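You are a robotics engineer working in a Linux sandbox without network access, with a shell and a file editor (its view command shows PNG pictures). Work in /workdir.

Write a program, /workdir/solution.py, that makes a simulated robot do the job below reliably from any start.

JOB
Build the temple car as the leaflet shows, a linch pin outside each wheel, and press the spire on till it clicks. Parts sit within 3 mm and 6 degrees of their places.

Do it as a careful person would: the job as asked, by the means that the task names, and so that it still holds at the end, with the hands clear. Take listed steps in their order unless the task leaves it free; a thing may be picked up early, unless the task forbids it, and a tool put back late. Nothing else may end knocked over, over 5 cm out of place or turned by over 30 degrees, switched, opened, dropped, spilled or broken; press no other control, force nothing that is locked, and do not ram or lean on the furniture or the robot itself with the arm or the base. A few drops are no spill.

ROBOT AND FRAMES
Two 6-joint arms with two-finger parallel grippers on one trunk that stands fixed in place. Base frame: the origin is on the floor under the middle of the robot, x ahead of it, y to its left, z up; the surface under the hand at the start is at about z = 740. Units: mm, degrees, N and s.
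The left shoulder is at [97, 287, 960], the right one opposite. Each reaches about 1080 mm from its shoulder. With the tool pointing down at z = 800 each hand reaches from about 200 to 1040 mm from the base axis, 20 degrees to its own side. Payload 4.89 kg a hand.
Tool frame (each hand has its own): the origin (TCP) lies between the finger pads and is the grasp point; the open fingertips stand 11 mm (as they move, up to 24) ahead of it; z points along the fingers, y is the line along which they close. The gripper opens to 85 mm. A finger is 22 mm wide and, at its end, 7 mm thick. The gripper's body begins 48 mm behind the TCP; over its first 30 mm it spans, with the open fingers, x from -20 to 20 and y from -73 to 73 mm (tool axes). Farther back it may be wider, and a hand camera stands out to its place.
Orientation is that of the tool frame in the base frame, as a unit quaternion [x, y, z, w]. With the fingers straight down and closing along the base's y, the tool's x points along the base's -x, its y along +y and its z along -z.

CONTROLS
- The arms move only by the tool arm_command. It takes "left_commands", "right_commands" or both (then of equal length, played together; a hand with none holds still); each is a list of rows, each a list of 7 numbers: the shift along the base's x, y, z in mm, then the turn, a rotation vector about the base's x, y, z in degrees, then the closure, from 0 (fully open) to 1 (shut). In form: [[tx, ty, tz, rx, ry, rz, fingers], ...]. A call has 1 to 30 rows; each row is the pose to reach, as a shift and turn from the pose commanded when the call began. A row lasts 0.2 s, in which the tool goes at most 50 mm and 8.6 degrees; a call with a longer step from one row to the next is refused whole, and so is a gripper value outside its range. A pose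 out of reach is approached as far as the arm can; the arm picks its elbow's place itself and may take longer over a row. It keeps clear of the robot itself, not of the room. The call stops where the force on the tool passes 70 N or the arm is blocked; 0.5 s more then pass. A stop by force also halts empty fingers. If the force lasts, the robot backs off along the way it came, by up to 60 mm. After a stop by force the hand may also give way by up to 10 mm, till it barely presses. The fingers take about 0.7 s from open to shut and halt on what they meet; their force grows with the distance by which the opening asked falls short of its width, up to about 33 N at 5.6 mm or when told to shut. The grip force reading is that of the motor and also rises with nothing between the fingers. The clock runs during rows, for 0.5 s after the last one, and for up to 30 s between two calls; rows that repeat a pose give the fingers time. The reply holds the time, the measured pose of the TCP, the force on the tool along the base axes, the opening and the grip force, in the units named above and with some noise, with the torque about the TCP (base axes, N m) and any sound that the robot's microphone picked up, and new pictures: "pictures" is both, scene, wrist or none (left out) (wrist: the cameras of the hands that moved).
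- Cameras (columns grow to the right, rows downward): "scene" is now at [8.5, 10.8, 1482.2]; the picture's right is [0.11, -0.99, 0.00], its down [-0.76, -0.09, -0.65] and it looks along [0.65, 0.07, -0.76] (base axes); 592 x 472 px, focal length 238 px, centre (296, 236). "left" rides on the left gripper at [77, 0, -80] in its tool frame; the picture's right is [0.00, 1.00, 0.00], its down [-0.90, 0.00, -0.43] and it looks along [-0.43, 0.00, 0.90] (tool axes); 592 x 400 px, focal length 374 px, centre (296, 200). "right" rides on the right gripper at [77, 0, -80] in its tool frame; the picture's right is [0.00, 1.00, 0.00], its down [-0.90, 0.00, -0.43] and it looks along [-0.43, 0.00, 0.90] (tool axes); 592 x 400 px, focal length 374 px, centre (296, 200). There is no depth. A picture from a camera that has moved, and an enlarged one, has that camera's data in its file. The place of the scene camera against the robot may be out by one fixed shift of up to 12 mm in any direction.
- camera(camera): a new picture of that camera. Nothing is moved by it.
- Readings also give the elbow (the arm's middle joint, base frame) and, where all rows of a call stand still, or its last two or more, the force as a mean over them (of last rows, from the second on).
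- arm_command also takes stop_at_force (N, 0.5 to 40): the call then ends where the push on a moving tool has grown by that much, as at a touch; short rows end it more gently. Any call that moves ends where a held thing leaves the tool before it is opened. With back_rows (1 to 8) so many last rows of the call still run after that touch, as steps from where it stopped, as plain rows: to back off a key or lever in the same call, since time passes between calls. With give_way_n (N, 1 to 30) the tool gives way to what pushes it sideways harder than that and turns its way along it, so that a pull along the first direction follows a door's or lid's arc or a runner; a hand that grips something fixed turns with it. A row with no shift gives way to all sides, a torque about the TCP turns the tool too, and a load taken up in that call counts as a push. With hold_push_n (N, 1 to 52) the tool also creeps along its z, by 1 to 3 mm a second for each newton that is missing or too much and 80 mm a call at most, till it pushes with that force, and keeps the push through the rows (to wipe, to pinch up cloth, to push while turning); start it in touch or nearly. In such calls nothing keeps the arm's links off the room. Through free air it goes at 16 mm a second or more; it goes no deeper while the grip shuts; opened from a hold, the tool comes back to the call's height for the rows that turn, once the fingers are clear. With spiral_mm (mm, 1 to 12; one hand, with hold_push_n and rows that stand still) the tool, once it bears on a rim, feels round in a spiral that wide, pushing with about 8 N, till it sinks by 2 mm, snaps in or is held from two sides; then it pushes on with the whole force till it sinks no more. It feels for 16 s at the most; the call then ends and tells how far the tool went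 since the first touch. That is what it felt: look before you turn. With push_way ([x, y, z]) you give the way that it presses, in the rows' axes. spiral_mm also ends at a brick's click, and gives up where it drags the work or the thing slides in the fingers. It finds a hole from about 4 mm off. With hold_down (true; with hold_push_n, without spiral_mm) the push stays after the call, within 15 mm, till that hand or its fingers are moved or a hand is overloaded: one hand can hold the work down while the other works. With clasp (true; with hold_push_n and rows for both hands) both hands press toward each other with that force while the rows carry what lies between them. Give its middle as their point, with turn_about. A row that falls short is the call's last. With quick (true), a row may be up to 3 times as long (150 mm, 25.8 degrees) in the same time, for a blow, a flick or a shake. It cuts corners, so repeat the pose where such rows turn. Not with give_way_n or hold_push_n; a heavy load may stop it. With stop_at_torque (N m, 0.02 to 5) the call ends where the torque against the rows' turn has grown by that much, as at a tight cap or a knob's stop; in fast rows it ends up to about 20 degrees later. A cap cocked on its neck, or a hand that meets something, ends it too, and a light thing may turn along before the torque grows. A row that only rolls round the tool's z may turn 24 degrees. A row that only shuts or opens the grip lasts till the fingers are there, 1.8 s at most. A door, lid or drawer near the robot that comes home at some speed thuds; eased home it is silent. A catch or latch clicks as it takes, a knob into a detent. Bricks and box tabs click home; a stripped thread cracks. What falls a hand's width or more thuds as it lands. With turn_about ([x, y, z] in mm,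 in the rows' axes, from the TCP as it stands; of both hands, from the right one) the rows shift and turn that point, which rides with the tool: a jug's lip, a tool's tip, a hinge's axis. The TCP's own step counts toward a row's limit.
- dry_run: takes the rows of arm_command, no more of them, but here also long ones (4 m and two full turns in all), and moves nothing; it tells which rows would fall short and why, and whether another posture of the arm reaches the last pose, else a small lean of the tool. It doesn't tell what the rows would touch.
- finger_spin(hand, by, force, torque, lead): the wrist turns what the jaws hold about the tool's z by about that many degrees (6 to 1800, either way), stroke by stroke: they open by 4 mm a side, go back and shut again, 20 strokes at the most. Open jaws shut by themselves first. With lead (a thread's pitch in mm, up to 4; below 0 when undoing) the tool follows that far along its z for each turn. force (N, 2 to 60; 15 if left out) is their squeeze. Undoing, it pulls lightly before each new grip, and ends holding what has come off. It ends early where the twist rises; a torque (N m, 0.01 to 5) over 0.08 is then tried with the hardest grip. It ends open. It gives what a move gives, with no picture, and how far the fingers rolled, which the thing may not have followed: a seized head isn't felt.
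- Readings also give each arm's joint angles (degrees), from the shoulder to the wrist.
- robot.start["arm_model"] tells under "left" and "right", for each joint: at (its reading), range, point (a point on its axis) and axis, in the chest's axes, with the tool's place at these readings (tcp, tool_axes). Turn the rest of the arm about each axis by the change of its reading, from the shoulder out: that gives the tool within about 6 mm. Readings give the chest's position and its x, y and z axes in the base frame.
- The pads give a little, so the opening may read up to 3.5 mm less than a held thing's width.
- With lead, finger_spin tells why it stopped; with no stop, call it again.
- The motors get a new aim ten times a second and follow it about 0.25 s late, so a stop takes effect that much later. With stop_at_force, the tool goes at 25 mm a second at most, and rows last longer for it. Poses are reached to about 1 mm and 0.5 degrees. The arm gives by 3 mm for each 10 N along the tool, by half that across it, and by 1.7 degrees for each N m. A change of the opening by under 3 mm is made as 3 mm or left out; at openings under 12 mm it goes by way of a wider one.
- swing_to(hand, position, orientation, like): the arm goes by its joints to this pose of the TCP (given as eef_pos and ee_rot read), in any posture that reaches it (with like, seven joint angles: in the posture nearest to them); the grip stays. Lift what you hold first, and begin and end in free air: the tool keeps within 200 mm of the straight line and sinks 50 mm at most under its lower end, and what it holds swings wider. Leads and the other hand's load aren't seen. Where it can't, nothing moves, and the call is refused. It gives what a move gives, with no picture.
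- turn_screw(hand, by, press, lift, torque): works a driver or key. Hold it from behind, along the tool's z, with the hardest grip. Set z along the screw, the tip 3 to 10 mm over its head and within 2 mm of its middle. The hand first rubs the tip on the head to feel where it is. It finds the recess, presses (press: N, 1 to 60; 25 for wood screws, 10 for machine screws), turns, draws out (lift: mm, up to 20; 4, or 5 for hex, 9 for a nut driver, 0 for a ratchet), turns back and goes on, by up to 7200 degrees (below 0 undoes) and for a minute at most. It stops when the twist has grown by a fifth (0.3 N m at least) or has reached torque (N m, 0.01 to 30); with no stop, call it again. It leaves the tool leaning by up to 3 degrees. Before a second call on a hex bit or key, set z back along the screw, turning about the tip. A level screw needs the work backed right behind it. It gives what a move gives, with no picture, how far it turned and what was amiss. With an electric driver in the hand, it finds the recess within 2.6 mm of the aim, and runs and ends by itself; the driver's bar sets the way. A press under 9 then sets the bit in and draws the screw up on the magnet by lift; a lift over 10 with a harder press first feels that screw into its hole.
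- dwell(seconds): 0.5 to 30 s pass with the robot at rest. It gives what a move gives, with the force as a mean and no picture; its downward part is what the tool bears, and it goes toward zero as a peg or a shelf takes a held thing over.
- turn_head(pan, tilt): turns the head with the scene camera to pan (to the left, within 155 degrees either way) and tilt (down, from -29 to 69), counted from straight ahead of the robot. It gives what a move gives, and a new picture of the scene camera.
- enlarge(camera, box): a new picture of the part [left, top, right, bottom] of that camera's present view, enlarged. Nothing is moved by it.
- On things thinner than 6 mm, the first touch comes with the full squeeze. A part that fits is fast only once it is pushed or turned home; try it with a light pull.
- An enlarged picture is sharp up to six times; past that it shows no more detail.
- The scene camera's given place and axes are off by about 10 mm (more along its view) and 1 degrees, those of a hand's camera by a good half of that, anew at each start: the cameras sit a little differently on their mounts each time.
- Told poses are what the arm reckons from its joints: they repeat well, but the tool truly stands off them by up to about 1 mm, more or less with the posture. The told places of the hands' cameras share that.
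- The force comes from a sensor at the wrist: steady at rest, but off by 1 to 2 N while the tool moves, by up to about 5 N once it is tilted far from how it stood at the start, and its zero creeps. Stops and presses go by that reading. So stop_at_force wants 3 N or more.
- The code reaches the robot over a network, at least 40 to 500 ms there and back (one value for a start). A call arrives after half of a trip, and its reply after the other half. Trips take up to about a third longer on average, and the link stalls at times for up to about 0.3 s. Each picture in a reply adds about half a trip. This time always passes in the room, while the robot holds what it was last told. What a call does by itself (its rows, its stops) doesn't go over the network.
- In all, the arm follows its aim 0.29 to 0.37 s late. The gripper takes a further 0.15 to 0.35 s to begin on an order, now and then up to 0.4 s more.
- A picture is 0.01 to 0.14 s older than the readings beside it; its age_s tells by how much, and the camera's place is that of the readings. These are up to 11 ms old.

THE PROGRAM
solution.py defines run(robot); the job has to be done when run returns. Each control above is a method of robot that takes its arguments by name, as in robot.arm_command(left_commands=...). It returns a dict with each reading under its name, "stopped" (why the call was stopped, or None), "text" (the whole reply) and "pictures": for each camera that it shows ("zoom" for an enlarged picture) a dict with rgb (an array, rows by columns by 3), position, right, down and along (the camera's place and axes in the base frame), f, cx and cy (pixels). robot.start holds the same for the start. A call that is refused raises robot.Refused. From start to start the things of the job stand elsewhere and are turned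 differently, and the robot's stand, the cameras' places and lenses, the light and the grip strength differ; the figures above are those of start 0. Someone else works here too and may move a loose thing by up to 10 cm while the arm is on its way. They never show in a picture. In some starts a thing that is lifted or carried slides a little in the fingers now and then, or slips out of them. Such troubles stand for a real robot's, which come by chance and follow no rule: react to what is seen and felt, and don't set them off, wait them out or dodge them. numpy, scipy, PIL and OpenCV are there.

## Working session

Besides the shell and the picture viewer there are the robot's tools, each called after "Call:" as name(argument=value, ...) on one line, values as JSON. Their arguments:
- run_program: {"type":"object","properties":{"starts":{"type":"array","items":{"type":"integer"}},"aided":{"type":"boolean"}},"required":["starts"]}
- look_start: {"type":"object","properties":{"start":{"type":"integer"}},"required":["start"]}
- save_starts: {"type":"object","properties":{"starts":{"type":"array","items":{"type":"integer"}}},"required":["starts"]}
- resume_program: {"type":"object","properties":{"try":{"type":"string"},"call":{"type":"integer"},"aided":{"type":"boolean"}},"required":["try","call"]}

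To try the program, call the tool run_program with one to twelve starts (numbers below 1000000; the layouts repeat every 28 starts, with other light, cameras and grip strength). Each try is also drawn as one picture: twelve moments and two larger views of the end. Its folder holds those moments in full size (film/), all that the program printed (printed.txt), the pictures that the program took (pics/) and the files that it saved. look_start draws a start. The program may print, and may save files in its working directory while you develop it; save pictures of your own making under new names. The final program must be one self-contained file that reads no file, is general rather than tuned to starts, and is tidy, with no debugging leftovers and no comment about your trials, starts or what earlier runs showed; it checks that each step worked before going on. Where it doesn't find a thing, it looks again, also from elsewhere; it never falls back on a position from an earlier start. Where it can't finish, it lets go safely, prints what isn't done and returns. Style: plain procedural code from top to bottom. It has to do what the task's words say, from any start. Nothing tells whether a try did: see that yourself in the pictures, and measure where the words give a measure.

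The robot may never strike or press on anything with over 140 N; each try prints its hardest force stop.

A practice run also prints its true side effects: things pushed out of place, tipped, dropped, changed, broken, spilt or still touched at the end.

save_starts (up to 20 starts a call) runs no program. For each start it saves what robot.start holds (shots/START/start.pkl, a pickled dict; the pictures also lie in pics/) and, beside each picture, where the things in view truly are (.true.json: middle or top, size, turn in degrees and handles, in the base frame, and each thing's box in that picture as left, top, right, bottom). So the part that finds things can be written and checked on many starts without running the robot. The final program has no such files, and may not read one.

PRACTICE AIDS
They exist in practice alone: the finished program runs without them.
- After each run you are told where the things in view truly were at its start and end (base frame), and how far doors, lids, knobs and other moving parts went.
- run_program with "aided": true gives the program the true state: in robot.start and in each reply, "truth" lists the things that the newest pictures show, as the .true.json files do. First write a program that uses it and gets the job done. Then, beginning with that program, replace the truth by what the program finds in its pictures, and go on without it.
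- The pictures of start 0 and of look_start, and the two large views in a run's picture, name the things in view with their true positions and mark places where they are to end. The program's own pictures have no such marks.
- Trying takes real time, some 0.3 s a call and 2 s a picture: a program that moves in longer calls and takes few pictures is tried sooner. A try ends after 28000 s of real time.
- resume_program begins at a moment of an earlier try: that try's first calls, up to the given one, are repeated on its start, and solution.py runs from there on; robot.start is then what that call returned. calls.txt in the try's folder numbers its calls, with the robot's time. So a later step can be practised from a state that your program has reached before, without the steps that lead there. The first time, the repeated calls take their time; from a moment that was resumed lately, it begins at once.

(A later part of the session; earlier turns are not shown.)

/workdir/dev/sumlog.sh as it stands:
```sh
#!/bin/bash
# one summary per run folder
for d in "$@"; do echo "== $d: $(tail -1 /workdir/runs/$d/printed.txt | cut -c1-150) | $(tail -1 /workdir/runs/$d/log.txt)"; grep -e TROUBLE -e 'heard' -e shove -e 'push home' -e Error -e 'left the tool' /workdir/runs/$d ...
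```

Call:
run_program(starts=[1,2,3,6,7,8,10,12], aided=true)

```text
start 1: the program ran to its end; ended at 182 s after 65 calls; force stops 0; side effects: tc pin0 is still touched; picture: runs/014_start1/film.png
truly, at the start (base frame, mm): car body middle [669.0, 11.0, 779.0], turned -92.0 degrees; car wheel middle [656.0, 377.0, 768.0], turned -11.0 degrees; linch pin middle [631.0, -108.0, 746.0], turned 111.0 degrees; car pillar middle [530.0, 280.0, 787.0], turned -90.0 degrees; car wheel middle [696.0, 188.0, 768.0], turned -80.0 degrees; linch pin middle [493.0, 135.0, 746.0], turned -72.0 degrees; car pillar middle [590.0, 280.0, 787.0], turned -90.0 degrees; car wheel middle [539.0, -131.0, 768.0], turned -118.0 degrees; linch pin middle [650.0, -284.0, 746.0], turned -43.0 degrees; car pillar middle [530.0, -280.0, 787.0], turned -90.0 degrees; car wheel middle [489.0, 55.0, 768.0], turned 13.0 degrees; linch pin middle [824.0, 4.0, 746.0], turned -28.0 degrees; car pillar middle [590.0, -280.0, 787.0], turned -90.0 degrees; little brass urn middle [818.0, 171.0, 765.0], turned -13.0 degrees; car canopy middle [802.0, 410.0, 795.0], turned -88.0 degrees; green roof tier middle [611.0, -427.0, 752.0], turned -105.0 degrees
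truly, at the end (base frame, mm): car body middle [669.0, 11.0, 779.0], turned -92.0 degrees; linch pin middle [628.0, -107.0, 786.0], turned 110.0 degrees; linch pin middle [493.0, 135.0, 746.0], turned -72.0 degrees; car wheel middle [539.0, -131.0, 768.0], turned -118.0 degrees; linch pin middle [650.0, -284.0, 746.0], turned -43.0 degrees; car pillar middle [530.0, -280.0, 787.0], turned -90.0 degrees; car wheel middle [489.0, 55.0, 768.0], turned 13.0 degrees; car pillar middle [590.0, -280.0, 787.0], turned -90.0 degrees; little brass urn middle [818.0, 171.0, 765.0], turned -13.0 degrees; green roof tier middle [611.0, -427.0, 752.0], turned -105.0 degrees; yellow roof tier middle [847.0, -366.0, 752.0], turned -49.0 degrees; brass spire middle [696.0, -151.0, 752.0], turned 111.0 degrees; temple car leaflet middle [968.0, 46.0, 873.0], turned -85.0 degrees
Setback: stopped in row 5 (left hand): the held thing left the tool; the commanded pose is now the measured one
EXC

start 2: the program ran to its end; ended at 166 s after 65 calls; force stops 0; side effects: tc wheel1 is still touched; picture: runs/014_start2/film.png
truly, at the start (base frame, mm): car body middle [735.0, 12.0, 779.0], turned -19.0 degrees; car wheel middle [750.0, 167.0, 769.0], turned 11.0 degrees; linch pin middle [567.0, 42.0, 746.0], turned 58.0 degrees; car pillar middle [630.0, 280.0, 787.0], turned -90.0 degrees; car wheel middle [903.0, 153.0, 768.0], turned 142.0 degrees; linch pin middle [779.0, 433.0, 746.0], turned -47.0 degrees; car pillar middle [690.0, 280.0, 787.0], turned -90.0 degrees; car wheel middle [810.0, -182.0, 768.0], turned -91.0 degrees; linch pin middle [911.0, -69.0, 746.0], turned -20.0 degrees; car pillar middle [630.0, -280.0, 787.0], turned -90.0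 degrees; car wheel middle [636.0, -233.0, 768.0], turned 103.0 degrees; linch pin middle [758.0, -284.0, 746.0], turned -67.0 degrees; car pillar middle [690.0, -280.0, 787.0], turned -90.0 degrees; little brass urn middle [808.0, 171.0, 765.0], turned 95.0 degrees; car canopy middle [812.0, 305.0, 795.0], turned 127.0 degrees; green roof tier middle [878.0, -301.0, 752.0], turned 174.0 degrees
truly, at the end (base frame, mm): car body middle [724.0, -35.0, 779.0], turned -6.0 degrees; car wheel middle [750.0, 167.0, 769.0], turned 11.0 degrees; car pillar middle [630.0, 280.0, 787.0], turned -90.0 degrees; car wheel middle [903.0, 153.0, 808.0], turned 142.0 degrees; car pillar middle [690.0, 280.0, 787.0], turned -90.0 degrees; car wheel middle [810.0, -182.0, 768.0], turned -91.0 degrees; car pillar middle [630.0, -280.0, 787.0], turned -90.0 degrees; car wheel middle [636.0, -233.0, 768.0], turned 103.0 degrees; car pillar middle [690.0, -280.0, 787.0], turned -90.0 degrees; little brass urn middle [808.0, 171.0, 765.0], turned 95.0 degrees; car canopy middle [812.0, 305.0, 795.0], turned 127.0 degrees; green roof tier middle [878.0, -301.0, 752.0], turned 174.0 degrees; yellow roof tier middle [678.0, -167.0, 752.0], turned 99.0 degrees; brass spire middle [802.0, -407.0, 752.0], turned -122.0 degrees; temple car leaflet middle [1079.0, -55.0, 873.0], turned -80.0 degrees
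EXC

start 3: the program ran to its end; ended at 166 s after 65 calls; force stops 0; side effects: tc wheel3 is still touched; picture: runs/014_start3/film.png
truly, at the start (base frame, mm): car body middle [673.0, 74.0, 779.0], turned 179.0 degrees; car wheel middle [525.0, 390.0, 768.0], turned -105.0 degrees; linch pin middle [729.0, -45.0, 746.0], turned 160.0 degrees; car pillar middle [530.0, 330.0, 787.0], turned -90.0 degrees; car wheel middle [790.0, 188.0, 768.0], turned -87.0 degrees; linch pin middle [540.0, 142.0, 746.0], turned -148.0 degrees; car pillar middle [590.0, 330.0, 787.0], turned -90.0 degrees; car wheel middle [770.0, -222.0, 768.0], turned -76.0 degrees; linch pin middle [676.0, -157.0, 746.0], turned -1.0 degrees; car pillar middle [530.0, -230.0, 787.0], turned -90.0 degrees; car wheel middle [674.0, -397.0, 768.0], turned 9.0 degrees; linch pin middle [634.0, -92.0, 746.0], turned -69.0 degrees; car pillar middle [590.0, -230.0, 787.0], turned -90.0 degrees; little brass urn middle [724.0, 245.0, 766.0], turned 48.0 degrees; car canopy middle [880.0, 424.0, 795.0], turned 7.0 degrees; green roof tier middle [803.0, -327.0, 752.0], turned 48.0 degrees
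truly, at the end (base frame, mm): car body middle [692.0, 55.0, 779.0], turned 179.0 degrees; car wheel middle [525.0, 390.0, 768.0], turned -105.0 degrees; car pillar middle [530.0, 330.0, 787.0], turned -90.0 degrees; car wheel middle [790.0, 188.0, 768.0], turned -87.0 degrees; car pillar middle [590.0, 330.0, 787.0], turned -90.0 degrees; car wheel middle [770.0, -222.0, 768.0], turned -76.0 degrees; car pillar middle [530.0, -230.0, 787.0], turned -90.0 degrees; car wheel middle [674.0, -397.0, 808.0], turned 9.0 degrees; car pillar middle [590.0, -230.0, 787.0], turned -90.0 degrees; little brass urn middle [724.0, 245.0, 766.0], turned 48.0 degrees; car canopy middle [880.0, 424.0, 795.0], turned 7.0 degrees; green roof tier middle [803.0, -327.0, 752.0], turned 48.0 degrees; red roof tier middle [707.0, 360.0, 752.0], turned -53.0 degrees; yellow roof tier middle [543.0, -317.0, 752.0], turned 80.0 degrees; brass spire middle [529.0, -389.0, 752.0], turned -152.0 degrees
EXC

start 6: the program ran to its end; ended at 142 s after 51 calls; force stops 0; side effects: tc wheel0 is still touched; picture: runs/014_start6/film.png
truly, at the start (base frame, mm): car body middle [841.0, -94.0, 779.0], turned 13.0 degrees; car wheel middle [691.0, -140.0, 768.0], turned -127.0 degrees; linch pin middle [836.0, 47.0, 746.0], turned -152.0 degrees; car pillar middle [680.0, 180.0, 787.0], turned -90.0 degrees; car wheel middle [726.0, 96.0, 769.0], turned -58.0 degrees; car pillar middle [740.0, 180.0, 787.0], turned -90.0 degrees; car wheel middle [696.0, -606.0, 768.0], turned 122.0 degrees; linch pin middle [827.0, -334.0, 746.0], turned 117.0 degrees; car pillar middle [680.0, -380.0, 787.0], turned -90.0 degrees; car wheel middle [1007.0, -79.0, 768.0],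 turned -3.0 degrees; linch pin middle [809.0, -487.0, 746.0], turned -103.0 degrees; car pillar middle [740.0, -380.0, 787.0], turned -90.0 degrees; little brass urn middle [652.0, -42.0, 765.0], turned 113.0 degrees; car canopy middle [932.0, 225.0, 795.0], turned -95.0 degrees; green roof tier middle [960.0, -436.0, 752.0], turned -115.0 degrees; red roof tier middle [799.0, 321.0, 752.0], turned 90.0 degrees
truly, at the end (base frame, mm): car body middle [841.0, -94.0, 779.0], turned 13.0 degrees; car wheel middle [691.0, -140.0, 808.0], turned -127.0 degrees; car pillar middle [680.0, 180.0, 787.0], turned -90.0 degrees; car wheel middle [726.0, 96.0, 769.0], turned -58.0 degrees; car pillar middle [740.0, 180.0, 787.0], turned -90.0 degrees; car pillar middle [680.0, -380.0, 787.0], turned -90.0 degrees; car wheel middle [1007.0, -79.0, 768.0], turned -3.0 degrees; car pillar middle [740.0, -380.0, 787.0], turned -90.0 degrees; little brass urn middle [652.0, -42.0, 765.0], turned 113.0 degrees; car canopy middle [932.0, 225.0, 795.0], turned -95.0 degrees; green roof tier middle [960.0, -436.0, 752.0], turned -115.0 degrees; red roof tier middle [799.0, 321.0, 752.0], turned 90.0 degrees; yellow roof tier middle [688.0, -468.0, 752.0], turned -175.0 degrees; brass spire middle [846.0, -401.0, 752.0], turned -170.0 degrees; temple car leaflet middle [1140.0, -121.0, 873.0], turned -93.0 degrees
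EXC

start 7: the program ran to its end; ended at 142 s after 54 calls; force stops 0; side effects: tc wheel3 is still touched; picture: runs/014_start7/film.png
truly, at the start (base frame, mm): car body middle [702.0, -5.0, 779.0], turned 90.0 degrees; car wheel middle [487.0, -179.0, 768.0], turned -147.0 degrees; linch pin middle [633.0, 229.0, 746.0], turned 13.0 degrees; car pillar middle [530.0, 180.0, 787.0], turned -90.0 degrees; car wheel middle [827.0, 336.0, 768.0], turned 97.0 degrees; linch pin middle [589.0, 33.0, 746.0], turned -123.0 degrees; car pillar middle [590.0, 180.0, 787.0], turned -90.0 degrees; car wheel middle [534.0, -29.0, 768.0], turned -30.0 degrees; linch pin middle [746.0, -176.0, 746.0], turned 111.0 degrees; car pillar middle [530.0, -380.0, 787.0], turned -90.0 degrees; car wheel middle [610.0, -192.0, 768.0], turned -53.0 degrees; linch pin middle [704.0, -347.0, 746.0], turned 63.0 degrees; car pillar middle [590.0, -380.0, 787.0], turned -90.0 degrees; little brass urn middle [530.0, -248.0, 765.0], turned -21.0 degrees; car canopy middle [782.0, 214.0, 795.0], turned -30.0 degrees; green roof tier middle [532.0, -527.0, 752.0], turned 99.0 degrees
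truly, at the end (base frame, mm): car body middle [702.0, -5.0, 779.0], turned 90.0 degrees; car wheel middle [487.0, -179.0, 768.0], turned -147.0 degrees; linch pin middle [589.0, 33.0, 746.0], turned -123.0 degrees; car wheel middle [534.0, -29.0, 768.0], turned -30.0 degrees; linch pin middle [746.0, -176.0, 746.0], turned 111.0 degrees; car pillar middle [530.0, -380.0, 787.0], turned -90.0 degrees; car wheel middle [610.0, -192.0, 808.0], turned -53.0 degrees; linch pin middle [704.0, -347.0, 746.0], turned 63.0 degrees; car pillar middle [590.0, -380.0, 787.0], turned -90.0 degrees; little brass urn middle [530.0, -248.0, 765.0], turned -21.0 degrees; green roof tier middle [532.0, -527.0, 752.0], turned 99.0 degrees; yellow roof tier middle [817.0, -501.0, 752.0], turned 54.0 degrees; brass spire middle [607.0, -279.0, 752.0], turned -165.0 degrees; temple car leaflet middle [958.0, -84.0, 873.0], turned -92.0 degrees
EXC

start 8: the program ran to its end; ended at 143 s after 54 calls; force stops 0; side effects: tc wheel3 is still touched; picture: runs/014_start8/film.png
truly, at the start (base frame, mm): car body middle [780.0, -57.0, 779.0], turned -92.0 degrees; car wheel middle [667.0, 154.0, 768.0], turned -166.0 degrees; linch pin middle [736.0, 348.0, 746.0], turned 94.0 degrees; car pillar middle [630.0, 230.0, 787.0], turned -90.0 degrees; car wheel middle [882.0, 93.0, 768.0], turned -119.0 degrees; linch pin middle [653.0, 36.0, 746.0], turned -67.0 degrees; car pillar middle [690.0, 230.0, 787.0], turned -90.0 degrees; car wheel middle [695.0, -386.0, 768.0], turned 139.0 degrees; linch pin middle [739.0, 98.0, 746.0], turned 173.0 degrees; car pillar middle [630.0, -330.0, 787.0], turned -90.0 degrees; car wheel middle [720.0, -205.0, 768.0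], turned 25.0 degrees; linch pin middle [902.0, -143.0, 746.0], turned 13.0 degrees; car pillar middle [690.0, -330.0, 787.0], turned -90.0 degrees; little brass urn middle [655.0, -44.0, 765.0], turned 9.0 degrees; car canopy middle [843.0, 306.0, 795.0], turned 175.0 degrees; green roof tier middle [883.0, -437.0, 752.0], turned 87.0 degrees
truly, at the end (base frame, mm): car body middle [780.0, -57.0, 779.0], turned -92.0 degrees; car wheel middle [667.0, 154.0, 768.0], turned -166.0 degrees; linch pin middle [736.0, 348.0, 746.0], turned 94.0 degrees; car pillar middle [630.0, 230.0, 787.0], turned -90.0 degrees; car wheel middle [882.0, 93.0, 768.0], turned -119.0 degrees; car pillar middle [690.0, 230.0, 787.0], turned -90.0 degrees; car wheel middle [695.0, -386.0, 768.0], turned 139.0 degrees; car pillar middle [630.0, -330.0, 787.0], turned -90.0 degrees; car wheel middle [720.0, -205.0, 808.0], turned 25.0 degrees; car pillar middle [690.0, -330.0, 787.0], turned -90.0 degrees; little brass urn middle [655.0, -44.0, 765.0], turned 9.0 degrees; car canopy middle [843.0, 306.0, 795.0], turned 175.0 degrees; green roof tier middle [883.0, -437.0, 752.0], turned 87.0 degrees; red roof tier middle [632.0, 364.0, 752.0], turned 100.0 degrees; yellow roof tier middle [783.0, -316.0, 752.0], turned 84.0 degrees; brass spire middle [765.0, -498.0, 752.0], turned -82.0 degrees
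EXC

start 10: the program ran to its end; ended at 148 s after 54 calls; force stops 0; side effects: tc wheel0 is still touched; picture: runs/014_start10/film.png
truly, at the start (base frame, mm): car body middle [710.0, -21.0, 779.0], turned 80.0 degrees; car wheel middle [629.0, 345.0, 768.0], turned -27.0 degrees; linch pin middle [722.0, 313.0, 746.0], turned 142.0 degrees; car pillar middle [530.0, 230.0, 787.0], turned -90.0 degrees; car wheel middle [861.0, 212.0, 768.0], turned -130.0 degrees; linch pin middle [786.0, 137.0, 746.0], turned 77.0 degrees; car pillar middle [590.0, 230.0, 787.0], turned -90.0 degrees; car wheel middle [670.0, -172.0, 768.0], turned 14.0 degrees; linch pin middle [921.0, -335.0, 746.0], turned -150.0 degrees; car pillar middle [530.0, -330.0, 787.0], turned -90.0 degrees; car wheel middle [540.0, -29.0, 768.0], turned -91.0 degrees; linch pin middle [529.0, -77.0, 746.0], turned 135.0 degrees; car pillar middle [590.0, -330.0, 787.0], turned -90.0 degrees; little brass urn middle [714.0, 123.0, 765.0], turned -51.0 degrees; car canopy middle [827.0, 344.0, 795.0], turned 37.0 degrees; green roof tier middle [788.0, -448.0, 752.0], turned -3.0 degrees
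truly, at the end (base frame, mm): car body middle [710.0, -21.0, 779.0], turned 80.0 degrees; car wheel middle [629.0, 345.0, 808.0], turned -27.0 degrees; linch pin middle [722.0, 313.0, 746.0], turned 142.0 degrees; car pillar middle [530.0, 230.0, 787.0], turned -90.0 degrees; car wheel middle [861.0, 212.0, 768.0], turned -130.0 degrees; car pillar middle [590.0, 230.0, 787.0], turned -90.0 degrees; car wheel middle [670.0, -172.0, 768.0], turned 14.0 degrees; car pillar middle [530.0, -330.0, 787.0], turned -90.0 degrees; car wheel middle [540.0, -29.0, 768.0], turned -91.0 degrees; linch pin middle [529.0, -77.0, 746.0], turned 135.0 degrees; car pillar middle [590.0, -330.0, 787.0], turned -90.0 degrees; little brass urn middle [714.0, 123.0, 765.0], turned -51.0 degrees; car canopy middle [827.0, 344.0, 795.0], turned 37.0 degrees; green roof tier middle [788.0, -448.0, 752.0], turned -3.0 degrees; red roof tier middle [702.0, 225.0, 752.0], turned 11.0 degrees; yellow roof tier middle [539.0, -469.0, 752.0], turned 108.0 degrees
EXC

start 12: the program ran to its end; ended at 173 s after 62 calls; force stops 0; side effects: tc wheel1 is still touched; picture: runs/014_start12/film.png
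truly, at the start (base frame, mm): car body middle [706.0, -109.0, 779.0], turned -85.0 degrees; car wheel middle [603.0, 27.0, 768.0], turned -80.0 degrees; linch pin middle [784.0, 89.0, 746.0], turned 37.0 degrees; car pillar middle [530.0, 180.0, 787.0], turned -90.0 degrees; car wheel middle [737.0, 27.0, 768.0], turned 94.0 degrees; linch pin middle [539.0, 21.0, 746.0], turned 32.0 degrees; car pillar middle [590.0, 180.0, 787.0], turned -90.0 degrees; car wheel middle [644.0, -327.0, 768.0], turned 85.0 degrees; linch pin middle [764.0, -245.0, 746.0], turned -176.0 degrees; car pillar middle [530.0, -380.0, 787.0], turned -90.0 degrees; car wheel middle [533.0, -231.0, 768.0], turned -81.0 degrees; linch pin middle [584.0, -455.0, 746.0], turned 81.0 degrees; car pillar middle [590.0, -380.0, 787.0], turned -90.0 degrees; little brass urn middle [540.0, -171.0, 765.0], turned -6.0 degrees; car canopy middle [705.0, 283.0, 795.0], turned 175.0 degrees; green roof tier middle [779.0, -408.0, 752.0], turned 85.0 degrees
truly, at the end (base frame, mm): car body middle [668.0, -128.0, 779.0], turned -86.0 degrees; car wheel middle [603.0, 27.0, 768.0], turned -80.0 degrees; linch pin middle [784.0, 89.0, 746.0], turned 37.0 degrees; car pillar middle [530.0, 180.0, 787.0], turned -90.0 degrees; car wheel middle [737.0, 27.0, 808.0], turned 93.0 degrees; car pillar middle [590.0, 180.0, 787.0], turned -90.0 degrees; car wheel middle [644.0, -327.0, 768.0], turned 85.0 degrees; car pillar middle [530.0, -380.0, 787.0], turned -90.0 degrees; car wheel middle [533.0, -231.0, 768.0], turned -81.0 degrees; linch pin middle [584.0, -455.0, 746.0], turned 81.0 degrees; car pillar middle [590.0, -380.0, 787.0], turned -90.0 degrees; little brass urn middle [540.0, -171.0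, 765.0], turned -6.0 degrees; car canopy middle [705.0, 283.0, 795.0], turned 175.0 degrees; green roof tier middle [779.0, -408.0, 752.0], turned 85.0 degrees; red roof tier middle [537.0, 250.0, 752.0], turned -9.0 degrees; yellow roof tier middle [659.0, -454.0, 752.0], turned 169.0 degrees
EXC
```

```bash
cd /workdir/dev
tail -5 ../runs/014_start2/log.txt | cut -c1-200;  grep -v -e ' score ' -e ' -> ' -e '^  [a-z]' -e ' cal ' ../runs/014_start1/log.txt | cut -c1-200 | tail -28 | head -20
```

```text
    slides = [shift(far * way) for far in (5, 10, 16) for way in [Z] + [down] * (down[2] < 0.9)]
                                                                       ~~~~~~~^~~~~~~~~~~~~~~~~
TypeError: can't multiply sequence by non-int of type 'numpy.bool'

 166.3 c65 v27 end 236.3
 181.9 c65 v26 Traceback (most recent call last):
  File "solution.py", line 2369, in run
    _run(_Counted(robot))
    ~~~~^^^^^^^^^^^^^^^^^
  File "solution.py", line 2327, in run
    if next_step():
       ~~~~~~~~~^^
  File "solution.py", line 2279, in next_step
    get_ready()
    ~~~~~~~~~^^
  File "solution.py", line 2267, in get_ready
    prepare_site()
    ~~~~~~~~~~~~^^
  File "solution.py", line 1911, in prepare_site
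    move_aside(min(site.in_way, key=lambda t: (t.tries, -middle(t)[2])))
    ~~~~~~~~~~^^^^^^^^^^^^^^^^^^^^^^^^^^^^^^^^^^^^^^^^^^^^^^^^^^^^^^^^^^
  File "solution.py", line 1708, in move_aside
    elif pick(option, uses):
         ~~~~^^^^^^^^^^^^^^
  File "solution.py", line 1571, in pick
```

```bash
cd /workdir; ls dev dev/src; wc -l dev/src/*.py; ls runs | tail -30
```

```text
dev:
base0.py
base1.py
build.py
dims.py
dims2.py
ed.py
lg.py
sol.py
src
sumlog.sh
t1.py
t10.py
t11.py
t12.py
t13.py
t14.py
t2.py
t3.py
t4.py
t5.py
t6.py
t7.py
t8.py
t9.py
v.py
x_gather.py
x_run.py
x_survey.py
x_trace.py

dev/src:
00_head.py
05_trace.py
10_geometry.py
20_parts.py
30_vision.py
40_arms.py
50_motion.py
55_finding.py
60_looking.py
70_handling.py
75_site.py
80_mounting.py
90_job.py
    21 dev/src/00_head.py
     2 dev/src/05_trace.py
   230 dev/src/10_geometry.py
   121 dev/src/20_parts.py
   205 dev/src/30_vision.py
   145 dev/src/40_arms.py
   182 dev/src/50_motion.py
   271 dev/src/55_finding.py
   216 dev/src/60_looking.py
   355 dev/src/70_handling.py
   152 dev/src/75_site.py
   308 dev/src/80_mounting.py
   109 dev/src/90_job.py
  2317 total
004_start1
005_start1
006_start1
007_start0
007_start2
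007_start6
007_start7
008_start1
008_start10
008_start12
008_start2
008_start6
008_start8
009_start0
009_start1
009_start8
010_start0
010_start1
010_start8
011_start0
012_start0
013_start0
014_start1
014_start10
014_start12
014_start2
014_start3
014_start6
014_start7
014_start8
```

```bash
cd /workdir/dev/src; cat 00_head.py 05_trace.py 10_geometry.py 20_parts.py
```

```text
"""Builds the toy temple car of the leaflet: wheels, linch pins, urn, pillars, canopy, roof tiers, spire."""

from types import SimpleNamespace

import cv2
import numpy as np
from scipy import ndimage
from scipy.optimize import least_squares
from scipy.spatial import cKDTree
from scipy.spatial.transform import Rotation

X, Y, Z = np.eye(3)
RED, GREEN, GOLD, WOOD, CREAM, DARK, PLAIN, HOLE = range(8)


class Bag(SimpleNamespace):
    """A record that equals only itself."""
    __eq__ = object.__eq__
    __ne__ = object.__ne__
    __hash__ = object.__hash__

def TRACE(*a): pass
def KEEP(*a, **k): pass
# ---------------------------------------------------------------- poses

def unit(v):
    v = np.asarray(v, float)
    return v / np.linalg.norm(v)


def pose(R=None, p=(0, 0, 0)):
    T = np.eye(4)
    if R is not None:
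        T[:3, :3] = R
    T[:3, 3] = p
    return T


def shift(x, y=None, z=None):
    return pose(None, x if y is None else (x, y, z))


def turn(axis, degrees):
    x, y, z = {'x': X, 'y': Y, 'z': Z}[axis] if isinstance(axis, str) else unit(axis)
    K = np.array([[0, -z, y], [z, 0, -x], [-y, x, 0]])
    a = np.radians(degrees)
    return pose(np.eye(3) + np.sin(a) * K + (1 - np.cos(a)) * K @ K)


def inverse(T):
    return pose(T[:3, :3].T, -T[:3, :3].T @ T[:3, 3])


def apply(T, points):
    return np.asarray(points, float) @ T[:3, :3].T + T[:3, 3]


def about(point, T):
    """The turn T, made about a point."""
    return shift(point) @ T @ shift(-np.asarray(point))


def rotation_vector(R):
    return Rotation.from_matrix(R[:3, :3]).as_rotvec()


def rotation(vector):
    return pose(Rotation.from_rotvec(vector).as_matrix())


def angle(a, b):
    return np.degrees(np.arccos(np.clip(unit(a) @ unit(b), -1, 1)))


def swing(a, b):
    """The shortest turn that takes direction a to direction b."""
    axis = np.cross(a, b)
    if np.linalg.norm(axis) < 1e-9:
        axis = np.cross(a, X if abs(unit(a)[0]) < 0.9 else Y)
    return turn(axis, angle(a, b))


def heading(v):
    return np.degrees(np.arctan2(v[1], v[0]))


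def wrap(degrees):
    return (degrees + 180) % 360 - 180


def downward(yaw, lean=0, roll=0):
    """Fingers down, the camera's side facing yaw; a lean above 0 raises the camera."""
    return turn('z', yaw) @ turn('x', 180) @ turn('y', lean) @ turn('x', roll)


# ---------------------------------------------------------------- solids

def lathe(*rows, place=None):
    """A turned solid from rows (radius, height, colour up to the next row)."""
    return Bag(T=np.eye(4) if place is None else place, line=np.array([r[:2] for r in rows], float),
               colours=np.array([r[2] for r in rows[:-1]]))


def block(x, y, z, colour):
    return np.array([x[0], y[0], z[0], x[1], y[1], z[1], colour], float)


def spot(centre, radius, colour):
    """The mouth of an upright hole."""
    return np.array([*centre, radius, colour], float)


def solid(lathes=(), blocks=(), spots=()):
    shape = Bag(lathes=list(lathes), blocks=np.array(blocks).reshape(-1, 7),
                spots=np.array(spots).reshape(-1, 5))
    shape.skin = skin_points(shape, 2.5)
    shape.centre = (shape.skin.min(0) + shape.skin.max(0)) / 2
    shape.radius = np.linalg.norm(shape.skin - shape.centre, axis=1).max() + 0.5
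    shape.creases = crease_points(shape)
    return shape


def ring(radius, z, spacing):
    a = np.linspace(0, 2 * np.pi, max(8, int(2 * np.pi * radius / spacing)), endpoint=False)
    return (np.c_[radius * np.cos(a), radius * np.sin(a), np.full(len(a), z)],
            np.c_[-np.sin(a), np.cos(a), np.zeros(len(a))])


def skin_points(shape, spacing):
    points = []
    for body in shape.lathes:
        for a, b in zip(body.line[:-1], body.line[1:]):
            for s in np.linspace(0, 1, int(np.linalg.norm(b - a) / spacing) + 1, endpoint=False):
                points.append(apply(body.T, ring(*(a + s * (b - a)), spacing)[0]))
        points.append(apply(body.T, ring(*body.line[-1], spacing)[0]))
    for b in shape.blocks:
        step = max(spacing, np.max(b[3:6] - b[:3]) / 80)
        ticks = [np.linspace(b[k], b[k + 3], int((b[k + 3] - b[k]) / step) + 2) for k in range(3)]
        for k in range(3):
            face = [t[[0, -1]] if j == k else t for j, t in enumerate(ticks)]
            points.append(np.stack(np.meshgrid(*face), -1).reshape(-1, 3))
    return np.concatenate(points)


def crease_points(shape):
    """Points and tangents along all edges that stay in place as the view changes."""
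    points, tangents = [], []
    for body in shape.lathes:
        for radius, z in body.line:
            if radius > 1:
                p, t = ring(radius, z, 1.0 + radius / 25)
                points.append(apply(body.T, p))
                tangents.append(t @ body.T[:3, :3].T)
    for b in shape.blocks:
        for k in range(3):
            length = b[k + 3] - b[k]
            along = np.arange(b[k] + 1.5, b[k + 3] - 1, 2 + length / 80)
            for i in (0, 3):
                for j in (0, 3):
                    p = np.zeros((len(along), 3))
                    p[:, k], p[:, (k + 1) % 3], p[:, (k + 2) % 3] = along, b[(k + 1) % 3 + i], b[(k + 2) % 3 + j]
                    points.append(p)
                    tangents.append(np.tile(np.eye(3)[k], (len(p), 1)))
    for x, y, z, radius, _ in shape.spots:
        p, t = ring(radius, z, 1.2)
        eye = np.array([x, y, z + 1e4])
        rays = p + (x, y, 0) - eye
        rays /= np.linalg.norm(rays, axis=1, keepdims=True)
        points.append(eye + cast(shape, np.eye(4), eye, rays)[0][:, None] * rays)
        tangents.append(t)
    return np.concatenate(points), np.concatenate(tangents)


def outline_points(shape, eye):
    """Edge points and tangents: the creases, and the flanks of round faces as seen from the eye."""
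    points, tangents = [shape.creases[0]], [shape.creases[1]]
    for body in shape.lathes:
        e = apply(inverse(body.T), eye)
        far, bearing = np.hypot(e[0], e[1]) + 1e-9, np.arctan2(e[1], e[0])
        for (r0, z0), (r1, z1) in zip(body.line[:-1], body.line[1:]):
            if abs(z1 - z0) < 0.3:
                continue
            cosine = (r0 - (r1 - r0) / (z1 - z0) * (z0 - e[2])) / far
            if abs(cosine) >= 1:
                continue
            count = max(1, round(np.hypot(r1 - r0, z1 - z0) / 1.2))
            s = (np.arange(count)[:, None] + 0.5) / count
            for a in (bearing + np.arccos(cosine), bearing - np.arccos(cosine)):
                p0 = np.array([r0 * np.cos(a), r0 * np.sin(a), z0])
                p1 = np.array([r1 * np.cos(a), r1 * np.sin(a), z1])
                points.append(apply(body.T, p0 + s * (p1 - p0)))
                tangents.append(np.tile(body.T[:3, :3] @ unit(p1 - p0), (count, 1)))
    return np.concatenate(points), np.concatenate(tangents)


def cast_lathe(body, eye, rays):
    to_local = inverse(body.T)
    o, d = apply(to_local, eye), rays @ to_local[:3, :3].T
    start = -(d @ o)
    o = o + start[:, None] * d
    (r0, z0), (r1, z1) = body.line[:-1].T, body.line[1:].T
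    z1 = np.where(np.abs(z1 - z0) < 1e-3, z0 + 1e-3, z1)
    slope = (r1 - r0) / (z1 - z0)
    a, b = r0 + slope * (o[:, 2:] - z0), slope * d[:, 2:]
    A = (d[:, :2] ** 2).sum(1)[:, None] - b * b
    B = (o[:, :2] * d[:, :2]).sum(1)[:, None] - a * b
    C = (o[:, :2] ** 2).sum(1)[:, None] - a * a
    best = np.full(a.shape, np.inf)
    with np.errstate(invalid='ignore', divide='ignore'):
        root = np.sqrt(B * B - A * C)
        for t in ((-B - root) / A, (-B + root) / A):
            z = o[:, 2:] + t * d[:, 2:]
            best = np.where(((z - z0) * (z - z1) <= 0) & (t < best), t, best)
    return best.min(1) + start, body.colours[best.argmin(1)]


def cast_blocks(blocks, eye, rays):
    d = np.where(np.abs(rays) < 1e-9, 1e-9, rays)[:, None]
    t0, t1 = (blocks[:, :3] - eye) / d, (blocks[:, 3:6] - eye) / d
    enter, leave = np.minimum(t0, t1).max(2), np.maximum(t0, t1).min(2)
    t = np.where((enter <= leave) & (enter > 0), enter, np.inf)
    return t.min(1), blocks[t.argmin(1), 6].astype(int)


def cast(shape, T, eye, rays):
    """Distance to the shape at pose T along each unit ray, and the colour that the ray meets."""
    eye, rays = apply(inverse(T), eye), rays @ T[:3, :3]
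    depth, colour = np.full(len(rays), np.inf), np.full(len(rays), PLAIN)
    to_centre = shape.centre - eye
    along = rays @ to_centre
    near = np.flatnonzero((to_centre @ to_centre - along ** 2 < shape.radius ** 2) & (along > -shape.radius))
    if not len(near):
        return depth, colour
    hits = [cast_lathe(body, eye, rays[near]) for body in shape.lathes]
    if len(shape.blocks):
        hits.append(cast_blocks(shape.blocks, eye, rays[near]))
    for t, c in hits:
        first = (t < depth[near]) & (t > 0)
        depth[near[first]], colour[near[first]] = t[first], c[first]
    met = np.flatnonzero(np.isfinite(depth))
    p = eye + depth[met, None] * rays[met]
    for x, y, z, radius, c in shape.spots:
        colour[met[(np.hypot(p[:, 0] - x, p[:, 1] - y) < radius) & (np.abs(p[:, 2] - z) < 0.9)]] = c
    return depth, colour


def cast_all(things, eye, rays):
    depth, colour = np.full(len(rays), np.inf), np.full(len(rays), PLAIN)
    for thing in things:
        t, c = cast(thing.shape, thing.T, eye, rays)
        first = t < depth
        depth[first], colour[first] = t[first], c[first]
    return depth, colour
# ---------------------------------------------------------------- the kit, in mm, each part standing on z = 0

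DECK = 78.0
SIDE = 45.0
AXLE_HEIGHT, AXLE_OFFSET, AXLE_END, PIN_PLACE = 32.3, 46.0, 88.0, 75.6
POST = 31.0
PEG = 10.0
DRUM, TIER, MAST = 26.0, 24.0, 110.3
LEAFLET_LEAN = 31.0
CORNERS = [(1, 1), (1, -1), (-1, 1), (-1, -1)]


def tier_shape(rim, band, collar, colour):
    return solid([lathe((5.8, 0, colour), (rim, 0, CREAM), (rim, 3, CREAM), (band, 4.6, colour),
                        (collar, 13.4, colour), (collar, 17.2, CREAM), (collar, 20.3, colour),
                        (collar, TIER, colour), (5.8, TIER, HOLE), (5.8, 0, HOLE))])


def kit_shapes():
    axle = [(0, -AXLE_END, WOOD), (5, -AXLE_END, WOOD), (7, 2.5 - AXLE_END, WOOD),
            (7, AXLE_END - 2.5, WOOD), (5, AXLE_END, WOOD), (0, AXLE_END, WOOD)]
    wide = (-SIDE, SIDE)
    return {
        'body': solid(
            [lathe(*axle, place=shift(0, s * AXLE_OFFSET, AXLE_HEIGHT) @ turn('y', 90)) for s in (1, -1)],
            [block(wide, (-81, 81), (66, DECK), RED), block(wide, (-74, 74), (54.5, 66), GOLD),
             block(wide, (-67, 67), (42.5, 54.5), GREEN), block(wide, (-60, 60), (18, 42.5), DARK),
             block((-40, 40), (-55, 55), (0, 18), DARK)],
            [spot((a * POST, b * POST, DECK), 5, HOLE) for a, b in CORNERS] + [spot((0, 0, DECK), 12.5, HOLE)]
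            + [spot((a * PIN_PLACE, b * AXLE_OFFSET, AXLE_HEIGHT + 6.7), 3, HOLE) for a, b in CORNERS]),
        'wheel': solid([lathe(
            (7.6, -10, CREAM), (9, -11, GOLD), (11, -10, GOLD), (11, -6, GREEN), (16, -6, GOLD), (23, -6, RED),
            (28, -6, RED), (29, -5, RED), (29, 5, RED), (28, 6, RED), (23, 6, GOLD), (16, 6, GREEN),
            (11, 6, GOLD), (11, 10, GOLD), (9, 11, CREAM), (7.6, 10, HOLE), (7.6, -10, HOLE))]),
        'pin': solid([lathe((0, 0, WOOD), (1.2, 0, WOOD), (2.4, 3, WOOD), (2.4, 19, GREEN), (5, 19, GREEN),
                            (6, 20, GREEN), (6, 32, GREEN), (4, 35, GREEN), (0, 35, GREEN))]),
        'urn': solid([lathe((0, 0, GOLD), (9.5, 0, GOLD), (11.7, 2, GOLD), (11.7, 12, GOLD), (10, 13, GOLD), (13.5, 17, GOLD),
                            (16, 24, GOLD), (14, 31, GOLD), (7, 36, GOLD), (11, 39, GOLD), (6, 41, GOLD),
                            (7, 44, GOLD), (1, 51, GOLD), (0, 51, GOLD))]),
        'pillar': solid([lathe(
            (0, 0, CREAM), (3, 0, CREAM), (4.5, 2, CREAM), (4.5, 10, GOLD), (8, 10, GOLD), (8, 16, GOLD),
            (6, 18.5, GOLD), (7.8, 22.3, GREEN), (6.2, 26.5, GREEN), (6.6, 38.2, GOLD), (7.8, 41.2, RED),
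            (7.8, 49.2, GOLD), (6.6, 52.2, GREEN), (6.2, 63.5, GREEN), (7.8, 67.7, GOLD), (6, 71.5, GOLD),
            (8, 74, GOLD), (8, 80, RED), (4.5, 80, CREAM), (4.5, 88, CREAM), (3, 90, CREAM), (0, 90, CREAM))]),
        'canopy': solid(
            [lathe((25, 10, RED), (25, DRUM, RED), (5, DRUM, WOOD), (5, MAST - 3, WOOD), (3, MAST, WOOD),
                   (0, MAST, WOOD))],
            [block((-47, 47), (-47, 47), (0, 10), GOLD)],
            [spot((a * POST, b * POST, 10), 5.6, HOLE) for a, b in CORNERS]),
        'green tier': tier_shape(46, 42, 26, GREEN),
        'red tier': tier_shape(37, 33.5, 20, RED),
        'yellow tier': tier_shape(28, 25, 14, GOLD),
        'spire': solid([lathe((0, 12, HOLE), (5.2, 12, HOLE), (5.2, 2, GOLD), (7, 0, GOLD), (11, 0, GOLD),
                              (11, 14, GOLD), (8, 14, GOLD), (12, 19, GOLD), (11.5, 24, GOLD), (4, 29, GOLD),
                              (7, 32, GOLD), (3, 35.7, GOLD), (0.5, 46, GOLD), (0, 46, GOLD))]),
        'pillar rack': solid([], [block((-45, 45), (-13, 13), (0, 12), WOOD)]),
        'pin rack': solid([], [block((-38, 38), (-12, 12), (0, 21), WOOD)],
                          [spot((s * 25.5, 0, 21), 3, HOLE) for s in (1, -1)]),
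        'wheel rack': solid([], [block((-21, 21), (7, 13), (0, 8), WOOD), block((-21, 21), (-13, -7), (0, 8), WOOD),
                                 block((20, 26), (-7, 7), (0, 5), WOOD), block((-26, -20), (-7, 7), (0, 5), WOOD)]),
        'leaflet': solid([], [block((0, 2), (-215, 215), (0, 305), CREAM)]),
    }


SHAPES = kit_shapes()

RACKS = ('pillar rack', 'pin rack', 'wheel rack')

# How each thing can rest on the table: the tilt of its z, and the range of turns in which it looks different.
RESTS = {'body': [(0, 180)], 'wheel': [(90, 180), (0, 0)], 'pin': [(90, 360)], 'urn': [(0, 0), (80.5, 360)],
         'pillar': [(0, 0), (90, 360)], 'canopy': [(0, 90)], 'green tier': [(0, 0), (180, 0)],
         'red tier': [(0, 0), (180, 0)], 'yellow tier': [(0, 0), (180, 0)], 'spire': [(85, 360), (0, 0)],
         'pillar rack': [(0, 180)], 'pin rack': [(0, 180)], 'wheel rack': [(0, 180)]}


def grip(use, way, height, width, depth, offset=0):
    """A way to hold a part: at a height on its z, the fingertips `depth` past that place."""
    axes = {'top': turn('x', 180), 'side': turn('y', -90), 'other side': turn('y', 90),
            'ends': turn('y', 90) @ turn('z', 90), 'other ends': turn('y', 90) @ turn('z', -90)}[way]
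    return Bag(use=use, frame=shift(0, 0, height) @ axes @ shift(offset, 0, 0), width=width, depth=depth)


def side_grips(use, heights, width, depth):
    return [grip(use, way, height, width, depth) for height in heights for way in ('side', 'other side')]


def end_grips(length, depth):
    return [grip('spare', way, length / 2, length, depth, offset)
            for offset in (0, 7, -7) for way in ('ends', 'other ends')]


# The first grip is the one for mounting; 'give' grips leave room for it; 'spare' ones only move the part.
GRIPS = {
    'wheel': [grip('mount', 'side', 0, 57.5, 8, 6.5), grip('give', 'top', 0, 57.5, 7),
              *side_grips('spare', (0, 10), 57.5, 5), grip('spare', 'ends', 0, 12, -13)],
    'pin': [grip('mount', 'top', 29, 12, 5.5, 4), *side_grips('give', (5,), 4.8, 6),
            *side_grips('spare', (33, 39), 12, 6), *side_grips('spare', (-2, -5), 4.8, 6), *end_grips(35, 6)],
    'urn': [grip('mount', 'top', 24, 31.5, 7), *side_grips('give', (-1,), 23.4, 8),
            *side_grips('spare', (24, 31), 31.5, 8)],
    'pillar': [grip('mount', 'top', 73, 15.8, 8), *side_grips('give', (33, 16), 15.8, 7),
               *side_grips('spare', (57, 74), 15.8, 7)],
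    'canopy': [grip('mount', 'top', 82, 10, 12)],
    'green tier': [grip('mount', 'top', 20, 52, 5)],
    'red tier': [grip('mount', 'top', 20, 40, 5)],
    'yellow tier': [grip('mount', 'top', 20, 28, 5)],
    'spire': [grip('mount', 'top', 21, 24, 5), *side_grips('give', (0,), 22, 8), *side_grips('spare', (-6,), 22, 8),
              *side_grips('spare', (22, 29), 24, 8), *end_grips(46, 8)],
}


def leaflet_steps():
    """The places on the body in the leaflet's order; each part goes in against its own z, for `stroke` mm."""
    roof = DECK + 70
    places = [('wheel', shift(a * 56.5, b * AXLE_OFFSET, AXLE_HEIGHT) @ turn('y', 90 * a), 42.5) for a, b in CORNERS]
    places += [('pin', shift(a * PIN_PLACE, b * AXLE_OFFSET, AXLE_HEIGHT - 12), 19) for a, b in CORNERS]
    places += [('urn', shift(0, 0, DECK - 12), 12)]
    places += [('pillar', shift(a * POST, b * POST, DECK - PEG), PEG) for a, b in CORNERS]
    places += [('canopy', shift(0, 0, roof), PEG)]
    places += [(name, shift(0, 0, roof + DRUM + k * TIER), MAST - DRUM - k * TIER)
               for k, name in enumerate(('green tier', 'red tier', 'yellow tier', 'spire'))]
    return [Bag(name=name, seat=seat, stroke=stroke, part=None) for name, seat, stroke in places]
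```

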